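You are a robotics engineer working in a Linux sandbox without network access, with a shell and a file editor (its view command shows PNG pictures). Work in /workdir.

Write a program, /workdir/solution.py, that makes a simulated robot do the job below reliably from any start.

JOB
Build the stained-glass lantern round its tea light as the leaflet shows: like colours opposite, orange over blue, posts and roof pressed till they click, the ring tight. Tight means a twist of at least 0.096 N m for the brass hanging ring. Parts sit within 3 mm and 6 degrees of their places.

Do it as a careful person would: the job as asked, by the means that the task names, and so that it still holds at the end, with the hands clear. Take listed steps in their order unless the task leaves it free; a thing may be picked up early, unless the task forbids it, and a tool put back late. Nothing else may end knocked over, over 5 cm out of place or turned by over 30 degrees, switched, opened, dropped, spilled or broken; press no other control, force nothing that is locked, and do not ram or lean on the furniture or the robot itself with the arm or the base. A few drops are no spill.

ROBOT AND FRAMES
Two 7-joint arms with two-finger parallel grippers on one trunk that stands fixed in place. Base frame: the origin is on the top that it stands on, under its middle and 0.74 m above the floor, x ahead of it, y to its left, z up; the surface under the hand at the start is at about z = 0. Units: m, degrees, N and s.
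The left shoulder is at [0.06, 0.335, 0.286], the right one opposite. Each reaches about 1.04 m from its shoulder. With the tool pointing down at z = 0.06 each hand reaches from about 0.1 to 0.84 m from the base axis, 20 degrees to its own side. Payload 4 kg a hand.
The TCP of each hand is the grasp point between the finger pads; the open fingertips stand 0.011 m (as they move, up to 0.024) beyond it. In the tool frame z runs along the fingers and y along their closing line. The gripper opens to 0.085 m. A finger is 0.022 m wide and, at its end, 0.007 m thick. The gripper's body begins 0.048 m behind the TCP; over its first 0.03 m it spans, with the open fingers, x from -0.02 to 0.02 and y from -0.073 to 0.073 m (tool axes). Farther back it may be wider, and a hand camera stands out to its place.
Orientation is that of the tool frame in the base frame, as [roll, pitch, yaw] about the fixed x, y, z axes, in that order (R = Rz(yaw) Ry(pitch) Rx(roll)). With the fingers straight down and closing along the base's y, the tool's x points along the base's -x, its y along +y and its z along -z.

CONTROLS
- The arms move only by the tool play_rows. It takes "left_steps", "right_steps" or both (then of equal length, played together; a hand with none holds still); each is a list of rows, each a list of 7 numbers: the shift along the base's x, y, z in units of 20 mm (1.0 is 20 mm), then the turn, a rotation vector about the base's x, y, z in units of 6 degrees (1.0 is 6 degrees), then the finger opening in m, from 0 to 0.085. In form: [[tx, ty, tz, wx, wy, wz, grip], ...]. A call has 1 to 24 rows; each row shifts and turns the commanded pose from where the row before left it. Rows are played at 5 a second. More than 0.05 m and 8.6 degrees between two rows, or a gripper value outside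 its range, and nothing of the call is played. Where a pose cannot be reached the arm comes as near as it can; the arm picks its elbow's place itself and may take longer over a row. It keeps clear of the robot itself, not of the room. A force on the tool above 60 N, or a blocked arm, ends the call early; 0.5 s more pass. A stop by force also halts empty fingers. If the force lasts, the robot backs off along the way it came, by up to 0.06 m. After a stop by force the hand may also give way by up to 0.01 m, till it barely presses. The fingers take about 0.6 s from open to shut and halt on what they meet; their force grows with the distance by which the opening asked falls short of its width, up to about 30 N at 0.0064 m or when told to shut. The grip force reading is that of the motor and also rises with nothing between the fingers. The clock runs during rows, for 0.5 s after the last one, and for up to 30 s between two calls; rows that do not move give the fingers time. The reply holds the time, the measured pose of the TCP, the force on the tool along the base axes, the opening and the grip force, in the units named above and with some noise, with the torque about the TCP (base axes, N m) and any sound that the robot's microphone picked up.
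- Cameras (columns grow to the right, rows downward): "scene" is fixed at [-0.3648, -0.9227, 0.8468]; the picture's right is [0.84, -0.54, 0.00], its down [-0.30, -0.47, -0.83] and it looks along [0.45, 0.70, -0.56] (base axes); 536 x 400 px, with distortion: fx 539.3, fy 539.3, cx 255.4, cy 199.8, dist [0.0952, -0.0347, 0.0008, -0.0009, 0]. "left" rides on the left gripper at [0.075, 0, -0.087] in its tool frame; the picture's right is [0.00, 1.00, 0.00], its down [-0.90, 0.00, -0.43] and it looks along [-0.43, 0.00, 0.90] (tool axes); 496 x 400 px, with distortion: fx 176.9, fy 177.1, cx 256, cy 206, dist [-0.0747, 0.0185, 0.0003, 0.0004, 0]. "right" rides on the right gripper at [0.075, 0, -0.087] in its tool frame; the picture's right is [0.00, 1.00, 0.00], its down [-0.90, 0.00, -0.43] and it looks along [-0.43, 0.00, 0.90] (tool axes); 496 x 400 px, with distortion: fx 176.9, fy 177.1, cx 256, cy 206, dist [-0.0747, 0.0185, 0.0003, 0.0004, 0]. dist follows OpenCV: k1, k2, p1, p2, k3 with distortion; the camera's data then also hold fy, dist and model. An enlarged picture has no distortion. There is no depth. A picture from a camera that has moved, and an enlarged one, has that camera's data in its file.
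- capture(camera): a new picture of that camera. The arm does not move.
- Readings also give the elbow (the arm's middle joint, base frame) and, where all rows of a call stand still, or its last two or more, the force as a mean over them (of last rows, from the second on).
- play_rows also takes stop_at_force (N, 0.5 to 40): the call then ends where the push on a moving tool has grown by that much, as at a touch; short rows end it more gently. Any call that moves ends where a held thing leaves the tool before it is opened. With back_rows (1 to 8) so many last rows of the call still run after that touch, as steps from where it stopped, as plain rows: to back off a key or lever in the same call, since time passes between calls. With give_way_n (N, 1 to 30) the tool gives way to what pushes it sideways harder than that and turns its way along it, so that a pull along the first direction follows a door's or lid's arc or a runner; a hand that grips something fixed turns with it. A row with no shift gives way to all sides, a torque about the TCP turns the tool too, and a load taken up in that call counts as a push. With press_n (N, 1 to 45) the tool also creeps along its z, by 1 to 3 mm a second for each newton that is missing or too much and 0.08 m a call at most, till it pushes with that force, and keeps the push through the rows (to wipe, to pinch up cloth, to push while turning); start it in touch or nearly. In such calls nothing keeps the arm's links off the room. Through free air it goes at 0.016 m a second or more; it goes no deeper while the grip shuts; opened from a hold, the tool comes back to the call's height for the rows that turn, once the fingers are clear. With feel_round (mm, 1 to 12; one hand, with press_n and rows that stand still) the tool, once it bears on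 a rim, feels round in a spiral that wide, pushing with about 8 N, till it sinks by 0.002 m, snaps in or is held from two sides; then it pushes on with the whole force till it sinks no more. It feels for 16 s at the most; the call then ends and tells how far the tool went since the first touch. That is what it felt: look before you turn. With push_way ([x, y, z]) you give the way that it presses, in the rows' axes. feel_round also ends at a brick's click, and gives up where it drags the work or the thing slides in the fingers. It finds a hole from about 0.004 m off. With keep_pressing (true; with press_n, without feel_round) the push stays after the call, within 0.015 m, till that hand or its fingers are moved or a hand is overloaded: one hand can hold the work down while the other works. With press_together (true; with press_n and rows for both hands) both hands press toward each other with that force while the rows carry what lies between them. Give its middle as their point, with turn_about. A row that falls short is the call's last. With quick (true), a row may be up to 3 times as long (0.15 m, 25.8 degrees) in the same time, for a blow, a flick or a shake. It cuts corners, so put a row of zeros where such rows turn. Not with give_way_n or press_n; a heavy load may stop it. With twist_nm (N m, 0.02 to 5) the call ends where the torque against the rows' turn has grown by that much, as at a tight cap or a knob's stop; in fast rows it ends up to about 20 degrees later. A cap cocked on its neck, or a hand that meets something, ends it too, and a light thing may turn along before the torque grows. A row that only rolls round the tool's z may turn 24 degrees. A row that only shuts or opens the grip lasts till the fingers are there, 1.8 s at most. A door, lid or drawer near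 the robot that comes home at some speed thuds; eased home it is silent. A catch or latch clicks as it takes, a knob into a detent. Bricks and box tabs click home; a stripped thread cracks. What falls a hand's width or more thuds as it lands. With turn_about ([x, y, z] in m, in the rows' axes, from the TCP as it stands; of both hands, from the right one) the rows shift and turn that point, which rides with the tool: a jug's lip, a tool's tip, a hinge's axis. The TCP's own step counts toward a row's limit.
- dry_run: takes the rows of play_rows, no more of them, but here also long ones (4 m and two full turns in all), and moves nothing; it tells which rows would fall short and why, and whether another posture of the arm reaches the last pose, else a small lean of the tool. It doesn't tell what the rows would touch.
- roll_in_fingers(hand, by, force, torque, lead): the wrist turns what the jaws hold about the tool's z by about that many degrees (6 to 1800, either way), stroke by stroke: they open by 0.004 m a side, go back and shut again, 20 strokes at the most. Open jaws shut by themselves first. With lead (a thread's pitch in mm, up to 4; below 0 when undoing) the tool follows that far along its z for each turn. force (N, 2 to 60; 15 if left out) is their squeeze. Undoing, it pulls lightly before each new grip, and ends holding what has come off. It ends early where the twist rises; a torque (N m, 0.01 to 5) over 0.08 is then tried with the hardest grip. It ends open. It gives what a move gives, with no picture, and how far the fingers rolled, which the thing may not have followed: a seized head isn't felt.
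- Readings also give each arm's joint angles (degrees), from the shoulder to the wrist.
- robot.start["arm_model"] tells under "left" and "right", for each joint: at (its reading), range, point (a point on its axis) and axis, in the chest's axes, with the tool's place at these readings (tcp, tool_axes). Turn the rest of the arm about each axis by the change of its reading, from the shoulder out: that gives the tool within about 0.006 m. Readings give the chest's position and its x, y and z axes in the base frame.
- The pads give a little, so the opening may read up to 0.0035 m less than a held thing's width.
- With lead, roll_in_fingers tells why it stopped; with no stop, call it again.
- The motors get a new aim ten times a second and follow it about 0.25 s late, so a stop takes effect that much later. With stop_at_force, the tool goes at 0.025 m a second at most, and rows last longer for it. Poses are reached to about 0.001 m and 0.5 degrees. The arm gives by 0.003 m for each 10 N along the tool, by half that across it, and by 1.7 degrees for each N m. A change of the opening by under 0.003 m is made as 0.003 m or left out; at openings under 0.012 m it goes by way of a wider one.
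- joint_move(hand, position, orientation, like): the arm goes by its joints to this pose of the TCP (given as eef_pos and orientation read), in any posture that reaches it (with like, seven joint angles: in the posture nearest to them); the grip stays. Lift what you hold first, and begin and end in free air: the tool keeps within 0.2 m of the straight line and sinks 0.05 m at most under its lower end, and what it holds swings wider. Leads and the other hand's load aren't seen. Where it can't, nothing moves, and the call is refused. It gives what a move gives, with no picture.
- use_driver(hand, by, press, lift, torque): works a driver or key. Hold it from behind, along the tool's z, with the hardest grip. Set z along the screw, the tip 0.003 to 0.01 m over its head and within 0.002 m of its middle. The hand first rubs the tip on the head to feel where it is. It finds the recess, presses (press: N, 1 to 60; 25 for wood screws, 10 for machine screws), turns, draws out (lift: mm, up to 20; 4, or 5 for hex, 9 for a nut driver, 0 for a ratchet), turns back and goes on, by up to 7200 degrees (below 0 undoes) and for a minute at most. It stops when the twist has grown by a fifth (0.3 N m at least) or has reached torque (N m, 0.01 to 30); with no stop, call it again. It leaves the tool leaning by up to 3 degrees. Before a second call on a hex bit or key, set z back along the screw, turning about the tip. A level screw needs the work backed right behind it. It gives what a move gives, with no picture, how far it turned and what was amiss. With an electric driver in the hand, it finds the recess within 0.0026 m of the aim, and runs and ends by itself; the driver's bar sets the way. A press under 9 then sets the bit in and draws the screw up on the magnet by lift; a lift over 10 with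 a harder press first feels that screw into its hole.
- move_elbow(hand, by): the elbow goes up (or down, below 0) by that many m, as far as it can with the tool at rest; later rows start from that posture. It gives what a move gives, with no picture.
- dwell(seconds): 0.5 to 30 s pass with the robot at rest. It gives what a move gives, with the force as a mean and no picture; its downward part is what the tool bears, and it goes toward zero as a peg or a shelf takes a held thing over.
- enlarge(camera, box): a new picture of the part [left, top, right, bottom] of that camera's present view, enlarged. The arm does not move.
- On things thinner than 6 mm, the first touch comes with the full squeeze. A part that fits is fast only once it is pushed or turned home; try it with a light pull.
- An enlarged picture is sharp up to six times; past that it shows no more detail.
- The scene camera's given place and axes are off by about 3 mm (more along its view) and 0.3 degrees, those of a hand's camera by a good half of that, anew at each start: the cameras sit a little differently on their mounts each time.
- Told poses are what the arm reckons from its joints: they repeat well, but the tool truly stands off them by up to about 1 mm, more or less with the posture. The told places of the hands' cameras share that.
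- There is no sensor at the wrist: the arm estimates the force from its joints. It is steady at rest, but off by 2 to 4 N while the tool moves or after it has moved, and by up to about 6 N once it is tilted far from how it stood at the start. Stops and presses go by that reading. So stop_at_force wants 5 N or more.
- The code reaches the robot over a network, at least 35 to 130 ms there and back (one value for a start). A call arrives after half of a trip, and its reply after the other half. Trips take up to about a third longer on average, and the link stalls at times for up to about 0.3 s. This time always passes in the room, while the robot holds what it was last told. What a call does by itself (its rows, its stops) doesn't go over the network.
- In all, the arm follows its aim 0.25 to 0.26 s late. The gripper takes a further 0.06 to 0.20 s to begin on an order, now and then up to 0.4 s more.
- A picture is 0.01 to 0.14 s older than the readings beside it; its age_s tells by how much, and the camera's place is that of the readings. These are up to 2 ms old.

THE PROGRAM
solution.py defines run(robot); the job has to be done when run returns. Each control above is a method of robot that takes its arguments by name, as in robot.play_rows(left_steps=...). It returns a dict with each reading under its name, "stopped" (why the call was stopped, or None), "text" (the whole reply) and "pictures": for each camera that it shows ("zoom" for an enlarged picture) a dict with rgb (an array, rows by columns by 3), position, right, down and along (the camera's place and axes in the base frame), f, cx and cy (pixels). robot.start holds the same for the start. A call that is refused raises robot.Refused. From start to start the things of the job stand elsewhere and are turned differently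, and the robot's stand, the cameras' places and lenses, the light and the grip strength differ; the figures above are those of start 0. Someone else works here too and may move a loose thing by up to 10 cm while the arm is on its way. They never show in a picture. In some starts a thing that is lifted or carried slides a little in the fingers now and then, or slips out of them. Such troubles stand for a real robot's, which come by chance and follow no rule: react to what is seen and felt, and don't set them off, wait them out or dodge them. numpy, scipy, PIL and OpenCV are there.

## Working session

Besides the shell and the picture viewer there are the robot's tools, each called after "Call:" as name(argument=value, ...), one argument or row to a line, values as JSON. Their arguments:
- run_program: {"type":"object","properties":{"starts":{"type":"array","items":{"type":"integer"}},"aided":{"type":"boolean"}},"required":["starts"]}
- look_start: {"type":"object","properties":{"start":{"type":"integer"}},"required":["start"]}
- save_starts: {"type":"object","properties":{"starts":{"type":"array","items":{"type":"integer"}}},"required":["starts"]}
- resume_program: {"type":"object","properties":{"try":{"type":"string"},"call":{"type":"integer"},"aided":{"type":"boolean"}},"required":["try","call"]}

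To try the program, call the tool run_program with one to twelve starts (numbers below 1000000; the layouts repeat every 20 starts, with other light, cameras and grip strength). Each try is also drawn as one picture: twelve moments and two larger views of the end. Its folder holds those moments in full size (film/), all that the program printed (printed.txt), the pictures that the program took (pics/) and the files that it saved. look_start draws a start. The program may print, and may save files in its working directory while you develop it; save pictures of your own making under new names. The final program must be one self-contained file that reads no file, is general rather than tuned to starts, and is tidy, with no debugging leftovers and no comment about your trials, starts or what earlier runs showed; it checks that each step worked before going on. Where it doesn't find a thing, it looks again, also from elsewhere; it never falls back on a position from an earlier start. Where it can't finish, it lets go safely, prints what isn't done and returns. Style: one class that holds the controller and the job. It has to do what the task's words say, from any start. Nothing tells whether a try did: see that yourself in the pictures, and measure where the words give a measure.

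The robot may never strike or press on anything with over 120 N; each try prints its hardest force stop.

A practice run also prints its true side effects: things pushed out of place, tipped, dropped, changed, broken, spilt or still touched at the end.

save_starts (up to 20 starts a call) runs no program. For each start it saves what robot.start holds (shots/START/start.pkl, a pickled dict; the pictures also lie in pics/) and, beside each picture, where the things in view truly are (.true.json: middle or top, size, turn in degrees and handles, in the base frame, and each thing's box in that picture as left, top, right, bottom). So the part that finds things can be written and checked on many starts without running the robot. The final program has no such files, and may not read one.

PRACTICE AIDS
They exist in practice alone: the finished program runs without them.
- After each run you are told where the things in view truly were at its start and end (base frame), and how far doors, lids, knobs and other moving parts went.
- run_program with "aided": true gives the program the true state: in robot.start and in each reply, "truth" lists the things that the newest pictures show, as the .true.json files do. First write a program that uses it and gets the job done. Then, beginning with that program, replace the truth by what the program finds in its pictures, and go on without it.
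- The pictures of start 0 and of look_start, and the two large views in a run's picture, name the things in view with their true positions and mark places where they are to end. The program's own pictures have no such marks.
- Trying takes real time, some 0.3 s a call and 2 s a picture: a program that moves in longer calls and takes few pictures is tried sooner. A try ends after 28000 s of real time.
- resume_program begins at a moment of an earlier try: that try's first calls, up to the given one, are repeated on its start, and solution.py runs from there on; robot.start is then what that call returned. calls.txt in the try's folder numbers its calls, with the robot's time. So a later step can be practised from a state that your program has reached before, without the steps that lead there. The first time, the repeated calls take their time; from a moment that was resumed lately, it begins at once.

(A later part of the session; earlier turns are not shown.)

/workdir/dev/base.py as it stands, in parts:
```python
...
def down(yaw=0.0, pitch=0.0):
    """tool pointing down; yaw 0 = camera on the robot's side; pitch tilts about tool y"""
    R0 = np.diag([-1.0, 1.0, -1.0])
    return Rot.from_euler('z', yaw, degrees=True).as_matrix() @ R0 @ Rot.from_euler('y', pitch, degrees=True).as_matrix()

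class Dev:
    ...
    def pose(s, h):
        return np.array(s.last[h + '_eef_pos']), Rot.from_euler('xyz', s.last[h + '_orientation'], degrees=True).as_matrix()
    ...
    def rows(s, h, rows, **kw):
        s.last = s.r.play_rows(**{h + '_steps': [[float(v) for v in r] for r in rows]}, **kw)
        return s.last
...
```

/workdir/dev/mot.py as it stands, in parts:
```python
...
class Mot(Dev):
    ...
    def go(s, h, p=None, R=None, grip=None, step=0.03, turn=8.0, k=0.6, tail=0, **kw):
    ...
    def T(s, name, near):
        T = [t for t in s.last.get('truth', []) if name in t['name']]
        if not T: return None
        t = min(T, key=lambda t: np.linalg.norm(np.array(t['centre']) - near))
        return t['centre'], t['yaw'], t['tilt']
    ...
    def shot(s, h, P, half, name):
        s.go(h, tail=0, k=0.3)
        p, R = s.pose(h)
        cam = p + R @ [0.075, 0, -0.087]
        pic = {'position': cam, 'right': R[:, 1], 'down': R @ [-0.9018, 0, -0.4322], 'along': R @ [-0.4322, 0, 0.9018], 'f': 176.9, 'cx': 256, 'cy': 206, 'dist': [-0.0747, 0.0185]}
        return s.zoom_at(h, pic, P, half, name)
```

View /workdir/pics/a.png

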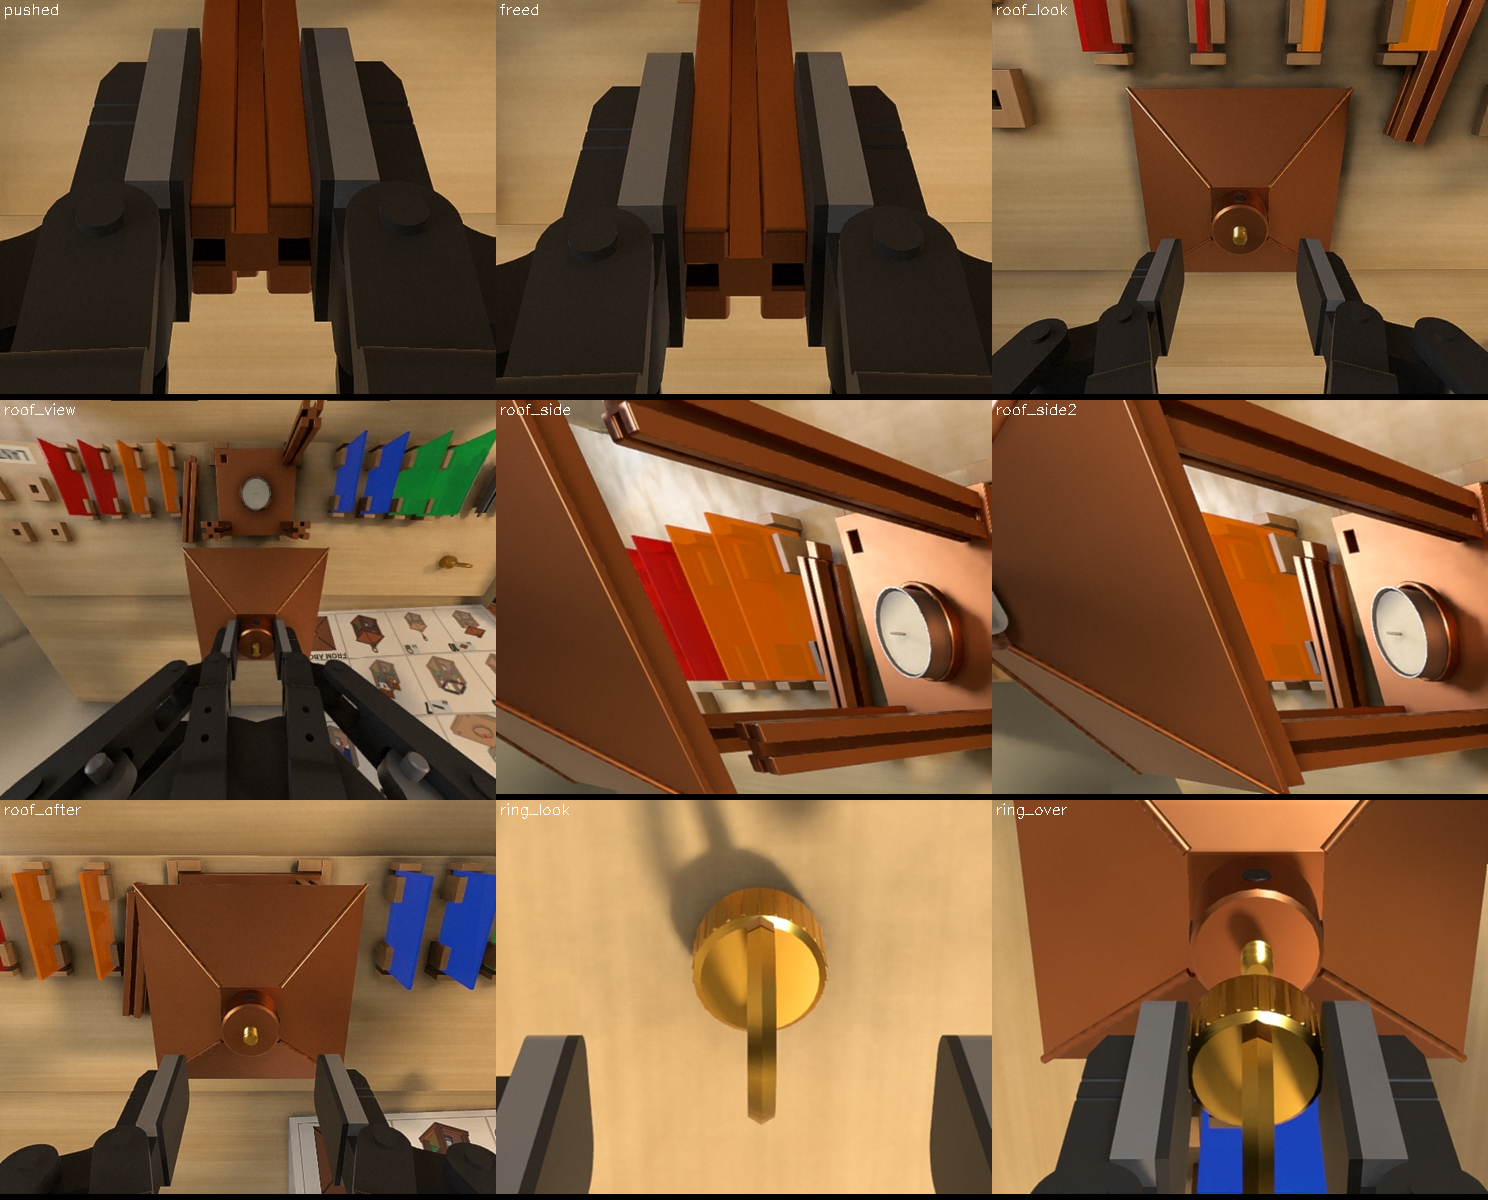

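```bash
cd /workdir && cat > dev/e7.py <<'EOF'
C = np.array([0.231, -0.05, 0.029])
def log(d, h, tag=''):
    L = d.last
    print(tag, 't', L['t'], np.round(np.array(L[h + '_eef_pos']) * 1000, 1), L[h + '_orientation'], 'F', L[h + '_wrist_force'], 'T', L[h + '_torque'], 'op', L[h + '_opening'], 'q7', L[h + '_joint angles'][6], L.get('heard') or '')
def run(robot):
    d = Mot(robot)
    h = 'right'
    d.grip[h] = 0.0; d.grip['left'] = 0.055
    d.go(h, [0.1907, -0.0921, 0.1375], down(0, 18), step=0.002)
    d.go(h, [0.1907, -0.0921, 0.1275], step=0.002, k=0); log(d, h, 'in')
    d.rows(h, [[0] * 7] * 8, press_n=22, push_way=[0, 0, -1]); log(d, h, 'press_n'); print(d.last['text'].split('chest axes')[1][55:])
    d.aim[h] = d.pose(h)
    d.go(h); log(d, h, 'still')
    d.go(h, grip=0.032); log(d, h, 'open')
    d.go(h, [0.19, -0.092, 0.19])
    R = down(0, 0)
    d.go(h, [0.248, -0.092, 0.19], R, grip=0.0)
    d.go(h, [0.251, -0.092, 0.150], R)
    for i in range(9):
        d.go(h, [0.253 + 0.0005 * i, -0.092, 0.150], k=0); log(d, h, 'push')
        if d.last.get('heard'): break
    d.go(h, [0.250, -0.092, 0.150], k=0); log(d, h, 'back')
    d.go(h, [0.273, -0.092, 0.19]) if False else d.go(h, [0.250, -0.092, 0.165])
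    d.shot(h, [0.273, -0.092, 0.133], 40, 'freed'); print(d.T('post', np.array([0.273, -0.092, 0.077])))
    d.go(h, [0.273, -0.092, 0.161])
    for i in range(6):
        d.go(h, [0.273, -0.092, 0.158 - 0.0018 * i], k=0); log(d, h, 'press')
    d.go(h, [0.273, -0.092, 0.17], k=0); log(d, h, 'up')
    # roof
    d.go(h, [0.324, -0.24, 0.18], R, grip=0.045)
    d.go(h, [0.324, -0.24, 0.079], R); d.go(h, [0.324, -0.24, 0.074], R); log(d, h, 'at')
    d.go(h, grip=0.0, k=0); log(d, h, 'shut')
    d.go(h, [0.324, -0.24, 0.25]); log(d, h, 'lift')
    d.go(h, [0.36, -0.10, 0.25], Rot.from_euler('x', 55, degrees=True).as_matrix() @ R); log(d, h, 'tilt')
    d.go('left', [0.34, 0.16, 0.22], down(0, 0))
    d.go('left', [0.36, 0.10, 0.14], Rot.from_euler('x', -50, degrees=True).as_matrix() @ down(0, 0)); log(d, 'left')
    d.shot('left', [0.36, -0.05, 0.22], 90, 'under')
    d.go('left', [0.33, 0.22, 0.2], down(0, 0))
    d.go(h, [0.36, -0.10, 0.25], R)
    d.go(h, [0.231, -0.05, 0.2])
    d.go(h, [0.231, -0.05, 0.196]);  d.go(h, [0.231, -0.05, 0.194]); log(d, h, 'roof')
    d.go(h, [0.231, -0.05, 0.188], k=0, step=0.002); log(d, h, 'roof')
    for i in range(12):
        d.go(h, d.aim[h][0] - [0, 0, 0.002], k=0); log(d, h, 'roof')
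        if d.last.get('heard') or d.last[h + '_wrist_force'][2] > 35: break
    p = d.pose(h)[0]
    d.go(h, p); d.go(h, grip=0.045); log(d, h, 'open')
    d.go(h, p + [0, 0, 0.05])
    d.go(h, [0.38, -0.33, 0.30])
    h = 'left'
    d.go(h, [0.32, 0.28, 0.1], down(90, 0), grip=0.045)
    d.go(h, [0.32, 0.28, 0.048]); d.go(h, [0.32, 0.28, 0.044]); log(d, h, 'at')
    d.go(h, grip=0.0, k=0); log(d, h, 'shut')
    d.go(h, [0.32, 0.28, 0.23]); log(d, h, 'lift')
    d.go(h, [0.231, -0.05, 0.23], down(180, 0)); log(d, h)
    d.go(h, [0.231, -0.05, 0.218]); d.go(h, [0.231, -0.05, 0.216]); d.go(h, [0.231, -0.05, 0.215]); log(d, h)
    print('MARK')
    d.shot(h, [0.231, -0.05, 0.19], 40, 'ring_over')
    for i in range(8):
        d.go(h, d.aim[h][0] - [0, 0, 0.001], k=0); log(d, h, 'ring')
        if d.last[h + '_wrist_force'][2] > 6: break
    for i in range(3):
        d.rows(h, [[0, 0, 0, 0, 0, -2.5, 0]] * 4, press_n=4, twist_nm=0.1); log(d, h, 'turn'); print(d.last['text'].split('chest axes')[1][55:])
EOF
cat dev/base.py dev/mot.py dev/e7.py > solution.py
```

```text
(no output)
```

Call:
resume_program(
  try="runs/007_start0",
  call=195,
  aided=true,
)

```text
start 0: the program ran to its end; ended at 269 s after 64 calls; force stops 0; side effects: gl ring is still touched; picture: runs/009_start0/film.png
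truly, at the start (base frame, m): white tea light middle [0.32, 0.2, 0.023], turned -90.0 degrees; tall blue pane middle [0.213, 0.065, 0.045], turned 0.0 degrees; grey glazing bar middle [0.213, 0.245, 0.028], turned 0.0 degrees; short orange pane middle [0.213, -0.165, 0.035], turned 0.0 degrees; tall blue pane middle [0.213, 0.11, 0.045], turned 0.0 degrees; grey glazing bar middle [0.213, 0.285, 0.028], turned 0.0 degrees; short orange pane middle [0.213, -0.21, 0.035], turned 0.0 degrees; tall green pane middle [0.213, 0.155, 0.045], turned 0.0 degrees; grey glazing bar middle [0.213, 0.325, 0.028], turned 0.0 degrees; short red pane middle [0.213, -0.255, 0.035], turned 0.0 degrees; tall green pane middle [0.213, 0.2, 0.045], turned 0.0 degrees; grey glazing bar middle [0.213, 0.365, 0.028], turned 0.0 degrees; short red pane middle [0.213, -0.3, 0.035], turned 0.0 degrees; grooved lantern post middle [0.273, -0.365, 0.073], turned -90.0 degrees; grooved lantern post middle [0.273, -0.425, 0.073], turned -90.0 degrees; grooved lantern post middle [0.217, -0.365, 0.073], turned -90.0 degrees
truly, at the end (base frame, m): white tea light middle [0.231, -0.05, 0.037], turned -90.0 degrees; tall blue pane middle [0.213, 0.065, 0.045], turned 0.0 degrees; grey glazing bar middle [0.213, 0.245, 0.028], turned 0.0 degrees; short orange pane middle [0.213, -0.165, 0.035], turned 0.0 degrees; tall blue pane middle [0.213, 0.11, 0.045], turned 0.0 degrees; grey glazing bar middle [0.213, 0.285, 0.028], turned 0.0 degrees; short orange pane middle [0.213, -0.21, 0.035], turned 0.0 degrees; tall green pane middle [0.213, 0.155, 0.045], turned 0.0 degrees; grey glazing bar middle [0.213, 0.325, 0.028], turned 0.0 degrees; short red pane middle [0.213, -0.255, 0.035], turned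 0.0 degrees; tall green pane middle [0.213, 0.2, 0.045], turned 0.0 degrees; grey glazing bar middle [0.213, 0.365, 0.028], turned 0.0 degrees; short red pane middle [0.213, -0.3, 0.035], turned 0.0 degrees; grooved lantern post middle [0.273, -0.008, 0.077], turned -90.0 degrees; grooved lantern post middle [0.272, -0.092, 0.077], turned -90.0 degrees; grooved lantern post middle [0.189, -0.008, 0.077], turned -90.0 degrees
 223.2 [ 323.6 -239.4  249.6] [179.9, 0.1, 180.0] F [0.4, 0.0, -1.9] T [0.02, 0.15, -0.02] op 0.026 q7 146.4 
tilt t 225.1 [ 360.7 -100.4  250. ] [125.4, 0.0, -179.8] F [0.3, -0.4, 1.5] T [-0.39, 0.1, 0.22] op 0.026 q7 153.5 
 t 229.6 [360.  100.1 140.5] [-129.9, 0.0, -179.9] F [-3.0, 0.7, 0.2] T [0.23, -0.36, 0.13] op 0.0557 q7 166.8 
roof t 238.4 [230.8 -50.6 194.1] [179.8, 0.0, 179.9] F [1.4, 0.6, -1.7] T [-0.09, 0.27, 0.19] op 0.026 q7 96.3 
roof t 239.8 [230.8 -50.2 188.3] [179.8, 0.0, 179.9] F [0.7, 1.4, -0.9] T [-0.25, 0.22, 0.17] op 0.026 q7 95.5 
roof t 240.5 [230.9 -50.  188.1] [179.9, 0.0, 179.9] F [0.1, 1.0, 3.5] T [-0.26, 0.15, 0.18] op 0.026 q7 95.2 
roof t 241.3 [231.  -49.8 188. ] [179.9, 0.0, 179.9] F [-0.2, 0.0, 9.0] T [-0.31, 0.2, 0.18] op 0.026 q7 95.2 
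roof t 242.1 [231.  -49.3 187.9] [179.9, 0.1, 179.9] F [-1.0, -1.4, 14.5] T [-0.3, 0.21, 0.18] op 0.026 q7 95.2 
roof t 242.8 [231.  -49.1 187.8] [180.0, 0.1, 179.9] F [-1.3, -2.7, 19.8] T [-0.33, 0.27, 0.19] op 0.026 q7 95.1 
   heard snap
roof t 243.6 [230.7 -49.5 186.9] [179.9, 0.1, 179.9] F [-1.4, -3.5, 22.9] T [-0.23, 0.31, 0.17] op 0.026 q7 94.9 snap
open t 245.5 [230.7 -49.5 186.9] [179.9, 0.1, 179.9] F [0.7, 0.5, 1.2] T [-0.08, 0.24, 0.15] op 0.0451 q7 95.0 
at t 254.7 [320.2 280.1  44.5] [179.8, -0.1, -90.0] F [0.1, 1.0, -1.2] T [0.1, -0.04, -0.1] op 0.0444 q7 48.5 
shut t 255.9 [320.1 280.1  44.3] [179.8, -0.1, -90.0] F [0.1, 0.9, -1.2] T [0.14, -0.05, -0.11] op 0.0209 q7 48.5 
lift t 257.9 [320.1 279.3 229.8] [179.8, -0.1, -89.9] F [-0.4, 1.7, -1.1] T [-0.19, -0.08, 0.09] op 0.0209 q7 78.8 
 t 261.1 [231.3 -50.3 229.2] [-180.0, 0.1, -0.3] F [0.9, 2.0, 0.6] T [0.0, 0.03, -0.08] op 0.0209 q7 -67.2 
 t 263.5 [230.5 -49.8 217. ] [-180.0, 0.1, -0.3] F [-1.5, 3.4, 5.1] T [-0.1, 0.34, 0.13] op 0.0209 q7 -67.4 
MARK
ring t 265.1 [230.5 -49.7 217. ] [-180.0, 0.1, -0.3] F [-2.3, 2.4, 6.9] T [-0.06, 0.36, 0.13] op 0.0209 q7 -67.3 
turn t 267.2 [230.5 -49.7 216.8] [180.0, 0.0, -60.2] F [-3.4, 2.2, 3.9] T [0.01, 0.01, -0.17] op 0.0209 q7 -13.0 

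turn t 268.1 [230.4 -49.7 216.8] [-179.9, 0.0, -62.0] F [-0.7, 2.4, -1.3] T [-0.01, -0.06, -0.22] op 0.0209 q7 -11.4 
topped in row 1 (left hand): the torque grew by the amount asked; the commanded pose is now the measured one
turn t 269.0 [230.4 -49.7 216.8] [-179.9, -0.1, -66.5] F [0.6, 1.6, -0.3] T [-0.11, 0.33, -0.02] op 0.0209 q7 -7.5 
topped in row 1 (left hand): the torque grew by the amount asked; the commanded pose is now the measured one
```

```bash
cd /workdir; cat runs/009_start0/printed.txt | cut -c1-170 | head -60
```

```text
in t 194.9 [191.  -92.4 127.9] [179.8, -18.2, 180.0] F [0.6, -0.5, 3.9] T [-0.05, -0.04, -0.06] op 0.0161 q7 104.8 
press_n t 197.0 [190.8 -91.8 126.8] [-179.9, -18.3, 179.9] F [-1.3, -2.8, 22.6] T [-0.03, 0.23, -0.08] op 0.0161 q7 104.5 snap
.0001, 1.0]]
heard: snap
still t 197.8 [190.8 -91.8 126.8] [-179.9, -18.3, 179.9] F [-1.2, -2.8, 22.5] T [-0.03, 0.26, -0.1] op 0.0161 q7 104.5 
open t 199.2 [190.7 -91.9 126.8] [180.0, -18.2, 179.9] F [1.7, -0.6, 0.6] T [-0.04, 0.25, 0.01] op 0.0323 q7 104.4 
   SHORT right [-0.2  0.  -5.9] [-3.0, 29.7, -68.5, 118.1, 13.2, 59.4, 108.0]
push t 203.3 [252.9 -92.1 150.4] [180.0, 0.1, 179.7] F [1.5, 0.3, 0.9] T [-0.26, 0.42, -0.05] op 0.0 q7 97.1 
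push t 204.0 [253.4 -92.6 150.4] [180.0, 0.0, 179.8] F [1.0, 0.4, 1.6] T [-0.29, 0.39, -0.04] op 0.0 q7 97.2 
push t 204.8 [253.6 -92.1 150.4] [-179.9, 0.0, 179.8] F [0.0, -0.6, 1.7] T [-0.25, 0.4, -0.05] op 0.0 q7 97.1 
   heard pop
push t 205.5 [255.3 -92.2 150.5] [180.0, 0.1, 179.8] F [1.2, 1.2, 1.3] T [-0.46, 0.43, -0.05] op 0.0 q7 97.3 pop
back t 206.3 [250.1 -92.1 150. ] [180.0, 0.1, 179.7] F [2.7, 1.1, 2.2] T [-0.31, 0.63, -0.03] op 0.0 q7 96.7 
   heard snap
([0.272, -0.092, 0.077], -90.0, 0)
press t 209.5 [273.1 -92.3 158.2] [180.0, 0.0, 179.7] F [0.6, 1.2, 0.3] T [-0.24, 0.24, 0.22] op 0.0 q7 100.3 
press t 210.2 [273.2 -92.3 156.9] [180.0, 0.1, 179.8] F [0.5, 0.8, 2.6] T [-0.21, 0.21, 0.21] op 0.0 q7 100.2 
press t 211.0 [273.2 -92.2 156.9] [180.0, 0.1, 179.7] F [-0.1, 0.5, 6.0] T [-0.23, 0.25, 0.19] op 0.0 q7 100.1 
press t 211.8 [273.2 -92.  156.9] [-179.9, 0.1, 179.7] F [-0.8, -0.7, 11.8] T [-0.25, 0.28, 0.17] op 0.0 q7 100.0 
press t 212.6 [273.2 -91.9 156.9] [-179.9, 0.1, 179.7] F [-1.6, -1.9, 17.4] T [-0.28, 0.3, 0.14] op 0.0 q7 100.0 
press t 213.3 [273.1 -91.5 156.7] [-179.9, 0.1, 179.6] F [-2.1, -3.2, 23.1] T [-0.29, 0.36, 0.11] op 0.0 q7 99.9 
up t 214.1 [272.7 -92.3 170.1] [-180.0, 0.1, 179.8] F [1.2, 0.1, 0.9] T [-0.02, 0.19, -0.01] op 0.0 q7 102.0 
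at t 219.7 [ 323.9 -239.8   74.5] [179.8, 0.1, 180.0] F [2.5, 0.4, 0.4] T [-0.02, 0.43, -0.03] op 0.0444 q7 112.2 
shut t 221.4 [ 323.9 -239.9   74.6] [179.9, 0.1, 180.0] F [1.9, 0.6, 0.9] T [-0.26, 0.34, -0.14] op 0.026 q7 112.2 
lift t 223.2 [ 323.6 -239.4  249.6] [179.9, 0.1, 180.0] F [0.4, 0.0, -1.9] T [0.02, 0.15, -0.02] op 0.026 q7 146.4 
tilt t 225.1 [ 360.7 -100.4  250. ] [125.4, 0.0, -179.8] F [0.3, -0.4, 1.5] T [-0.39, 0.1, 0.22] op 0.026 q7 153.5 
 t 229.6 [360.  100.1 140.5] [-129.9, 0.0, -179.9] F [-3.0, 0.7, 0.2] T [0.23, -0.36, 0.13] op 0.0557 q7 166.8 
roof t 238.4 [230.8 -50.6 194.1] [179.8, 0.0, 179.9] F [1.4, 0.6, -1.7] T [-0.09, 0.27, 0.19] op 0.026 q7 96.3 
roof t 239.8 [230.8 -50.2 188.3] [179.8, 0.0, 179.9] F [0.7, 1.4, -0.9] T [-0.25, 0.22, 0.17] op 0.026 q7 95.5 
roof t 240.5 [230.9 -50.  188.1] [179.9, 0.0, 179.9] F [0.1, 1.0, 3.5] T [-0.26, 0.15, 0.18] op 0.026 q7 95.2 
roof t 241.3 [231.  -49.8 188. ] [179.9, 0.0, 179.9] F [-0.2, 0.0, 9.0] T [-0.31, 0.2, 0.18] op 0.026 q7 95.2 
roof t 242.1 [231.  -49.3 187.9] [179.9, 0.1, 179.9] F [-1.0, -1.4, 14.5] T [-0.3, 0.21, 0.18] op 0.026 q7 95.2 
roof t 242.8 [231.  -49.1 187.8] [180.0, 0.1, 179.9] F [-1.3, -2.7, 19.8] T [-0.33, 0.27, 0.19] op 0.026 q7 95.1 
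   heard snap
roof t 243.6 [230.7 -49.5 186.9] [179.9, 0.1, 179.9] F [-1.4, -3.5, 22.9] T [-0.23, 0.31, 0.17] op 0.026 q7 94.9 snap
open t 245.5 [230.7 -49.5 186.9] [179.9, 0.1, 179.9] F [0.7, 0.5, 1.2] T [-0.08, 0.24, 0.15] op 0.0451 q7 95.0 
at t 254.7 [320.2 280.1  44.5] [179.8, -0.1, -90.0] F [0.1, 1.0, -1.2] T [0.1, -0.04, -0.1] op 0.0444 q7 48.5 
shut t 255.9 [320.1 280.1  44.3] [179.8, -0.1, -90.0] F [0.1, 0.9, -1.2] T [0.14, -0.05, -0.11] op 0.0209 q7 48.5 
lift t 257.9 [320.1 279.3 229.8] [179.8, -0.1, -89.9] F [-0.4, 1.7, -1.1] T [-0.19, -0.08, 0.09] op 0.0209 q7 78.8 
 t 261.1 [231.3 -50.3 229.2] [-180.0, 0.1, -0.3] F [0.9, 2.0, 0.6] T [0.0, 0.03, -0.08] op 0.0209 q7 -67.2 
 t 263.5 [230.5 -49.8 217. ] [-180.0, 0.1, -0.3] F [-1.5, 3.4, 5.1] T [-0.1, 0.34, 0.13] op 0.0209 q7 -67.4 
MARK
ring t 265.1 [230.5 -49.7 217. ] [-180.0, 0.1, -0.3] F [-2.3, 2.4, 6.9] T [-0.06, 0.36, 0.13] op 0.0209 q7 -67.3 
turn t 267.2 [230.5 -49.7 216.8] [180.0, 0.0, -60.2] F [-3.4, 2.2, 3.9] T [0.01, 0.01, -0.17] op 0.0209 q7 -13.0 

turn t 268.1 [230.4 -49.7 216.8] [-179.9, 0.0, -62.0] F [-0.7, 2.4, -1.3] T [-0.01, -0.06, -0.22] op 0.0209 q7 -11.4 
topped in row 1 (left hand): the torque grew by the amount asked; the commanded pose is now the measured one
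turn t 269.0 [230.4 -49.7 216.8] [-179.9, -0.1, -66.5] F [0.6, 1.6, -0.3] T [-0.11, 0.33, -0.02] op 0.0209 q7 -7.5 
topped in row 1 (left hand): the torque grew by the amount asked; the commanded pose is now the measured one
```

```bash
cd /workdir; ls; ls runs dev; cat dev/base.py dev/mot.py
```

```text
dev
pics
runs
shots
solution.py
start0
dev:
base.py
e1.py
e2.py
e3.py
e4.py
e5.py
e6.py
e7.py
geo.py
mot.py
sheet.py

runs:
002_start1
003_start0
004_start0
005_start0
006_start0
007_start0
008_start0
009_start0
import pickle, time
import numpy as np, cv2
from scipy.spatial.transform import Rotation as Rot

def down(yaw=0.0, pitch=0.0):
    """tool pointing down; yaw 0 = camera on the robot's side; pitch tilts about tool y"""
    R0 = np.diag([-1.0, 1.0, -1.0])
    return Rot.from_euler('z', yaw, degrees=True).as_matrix() @ R0 @ Rot.from_euler('y', pitch, degrees=True).as_matrix()

class Dev:
    def __init__(s, robot):
        s.r = robot
        s.last = robot.start
        s.grip = {h: float(np.clip(robot.start[h + '_opening'], 0, 0.085)) for h in ('left', 'right')}
        s.n = 0
    def pose(s, h):
        return np.array(s.last[h + '_eef_pos']), Rot.from_euler('xyz', s.last[h + '_orientation'], degrees=True).as_matrix()
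    def show(s, h, tag=''):
        L = s.last
        print(tag, 't', L['t'], h, L[h + '_eef_pos'], L[h + '_orientation'], 'F', L[h + '_wrist_force'], 'T', L[h + '_torque'], 'op', L[h + '_opening'], L[h + '_finger_force'], 'q', L[h + '_joint angles'], 'stop', L['stopped'])
    def rows(s, h, rows, **kw):
        s.last = s.r.play_rows(**{h + '_steps': [[float(v) for v in r] for r in rows]}, **kw)
        return s.last
    def move(s, h, p=None, R=None, grip=None, step=0.03, turn=8.0, **kw):
        p0, R0 = s.pose(h)
        p = p0 if p is None else np.array(p, float)
        R = R0 if R is None else R
        if grip is not None: s.grip[h] = grip
        d = p - p0
        w = np.degrees(Rot.from_matrix(R @ R0.T).as_rotvec())
        n = int(max(1, np.ceil(np.linalg.norm(d) / step), np.ceil(np.linalg.norm(w) / turn)))
        row = list(d / n / 0.02) + list(w / n / 6) + [s.grip[h]]
        while n > 0:
            k = min(n, 24)
            s.rows(h, [row] * k, **kw)
            n -= k
            if s.last['stopped']: break
        return s.last
    def save(s, name, pic, h=None):
        cv2.imwrite(name + '.png', pic['rgb'][:, :, ::-1])
        pickle.dump({'pic': pic, 'read': {k: v for k, v in s.last.items() if k != 'pictures'}}, open(name + '.pkl', 'wb'))
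    def cap(s, cam, name):
        r = s.r.capture(camera=cam)
        s.save(name, r['pictures'][cam])
        return r['pictures'][cam]
    def zoom(s, cam, box, name):
        r = s.r.enlarge(camera=cam, box=[int(b) for b in box])
        s.save(name, r['pictures']['zoom'])
        return r['pictures']['zoom']
    def px(s, pic, P):
        d = np.array(P) - pic['position']
        x, y, z = d @ pic['right'], d @ pic['down'], d @ pic['along']
        x, y = x / z, y / z
        if 'dist' in pic:
            k = pic['dist']; r2 = x * x + y * y
            f = 1 + k[0] * r2 + k[1] * r2 * r2
            x, y = x * f, y * f
        return np.array([pic['cx'] + pic['f'] * x, pic['cy'] + pic['f'] * y])
    def zoom_at(s, cam, pic, P, half, name):
        u, v = s.px(pic, P)
        return s.zoom(cam, [max(0, u - half * 1.24), max(0, v - half), min(495, u + half * 1.24), min(399, v + half)], name)
Z = np.array([0, 0, 1.0])
class Mot(Dev):
    def __init__(s, robot):
        super().__init__(robot)
        s.aim = {h: s.pose(h) for h in ('left', 'right')}
    def go(s, h, p=None, R=None, grip=None, step=0.03, turn=8.0, k=0.6, tail=0, **kw):
        p0, R0 = s.aim[h]
        p = p0 if p is None else np.array(p, float); R = R0 if R is None else R
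        if grip is not None: s.grip[h] = grip
        dp = p - p0; w = np.degrees(Rot.from_matrix(R @ R0.T).as_rotvec())
        n = int(max(1, np.ceil(np.linalg.norm(dp) / step - 1e-6), np.ceil(np.linalg.norm(w) / turn)))
        rows = [list(dp / n / 0.02) + list(w / n / 6) + [s.grip[h]]] * n + [[0] * 6 + [s.grip[h]]] * tail
        for i in range(0, len(rows), 24):
            s.rows(h, rows[i:i + 24], **kw)
            if s.last.get('heard'): print('   heard', s.last['heard'])
            if s.last['stopped']: print('   stopped', s.last['stopped']); break
        mp, mR = s.pose(h)
        if s.last['stopped'] or (k > 0 and np.linalg.norm(mp - p) > 0.003):
            if not s.last['stopped']: print('   SHORT', h, np.round((mp - p) * 1000, 1), s.last[h + '_joint angles'])
            k = 1
        s.aim[h] = (p + k * (mp - p), Rot.from_rotvec(k * Rot.from_matrix(mR @ R.T).as_rotvec()).as_matrix() @ R)
        return s.last
    def T(s, name, near):
        T = [t for t in s.last.get('truth', []) if name in t['name']]
        if not T: return None
        t = min(T, key=lambda t: np.linalg.norm(np.array(t['centre']) - near))
        return t['centre'], t['yaw'], t['tilt']
    def fine(s, h, p, R):
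        """arrive at p from above in 1 mm steps"""
        for rnd in range(4):
            for dz in ([4, 3, 2, 1, 0] if rnd == 0 else [2, 1, 0]):
                s.go(h, p + Z * dz * 1e-3, R)
            e = s.pose(h)[0] - p
            if np.hypot(*e[:2]) < 0.0003: break
        print('   fine', rnd, np.round(e * 1000, 1))
    def shot(s, h, P, half, name):
        s.go(h, tail=0, k=0.3)
        p, R = s.pose(h)
        cam = p + R @ [0.075, 0, -0.087]
        pic = {'position': cam, 'right': R[:, 1], 'down': R @ [-0.9018, 0, -0.4322], 'along': R @ [-0.4322, 0, 0.9018], 'f': 176.9, 'cx': 256, 'cy': 206, 'dist': [-0.0747, 0.0185]}
        return s.zoom_at(h, pic, P, half, name)
```

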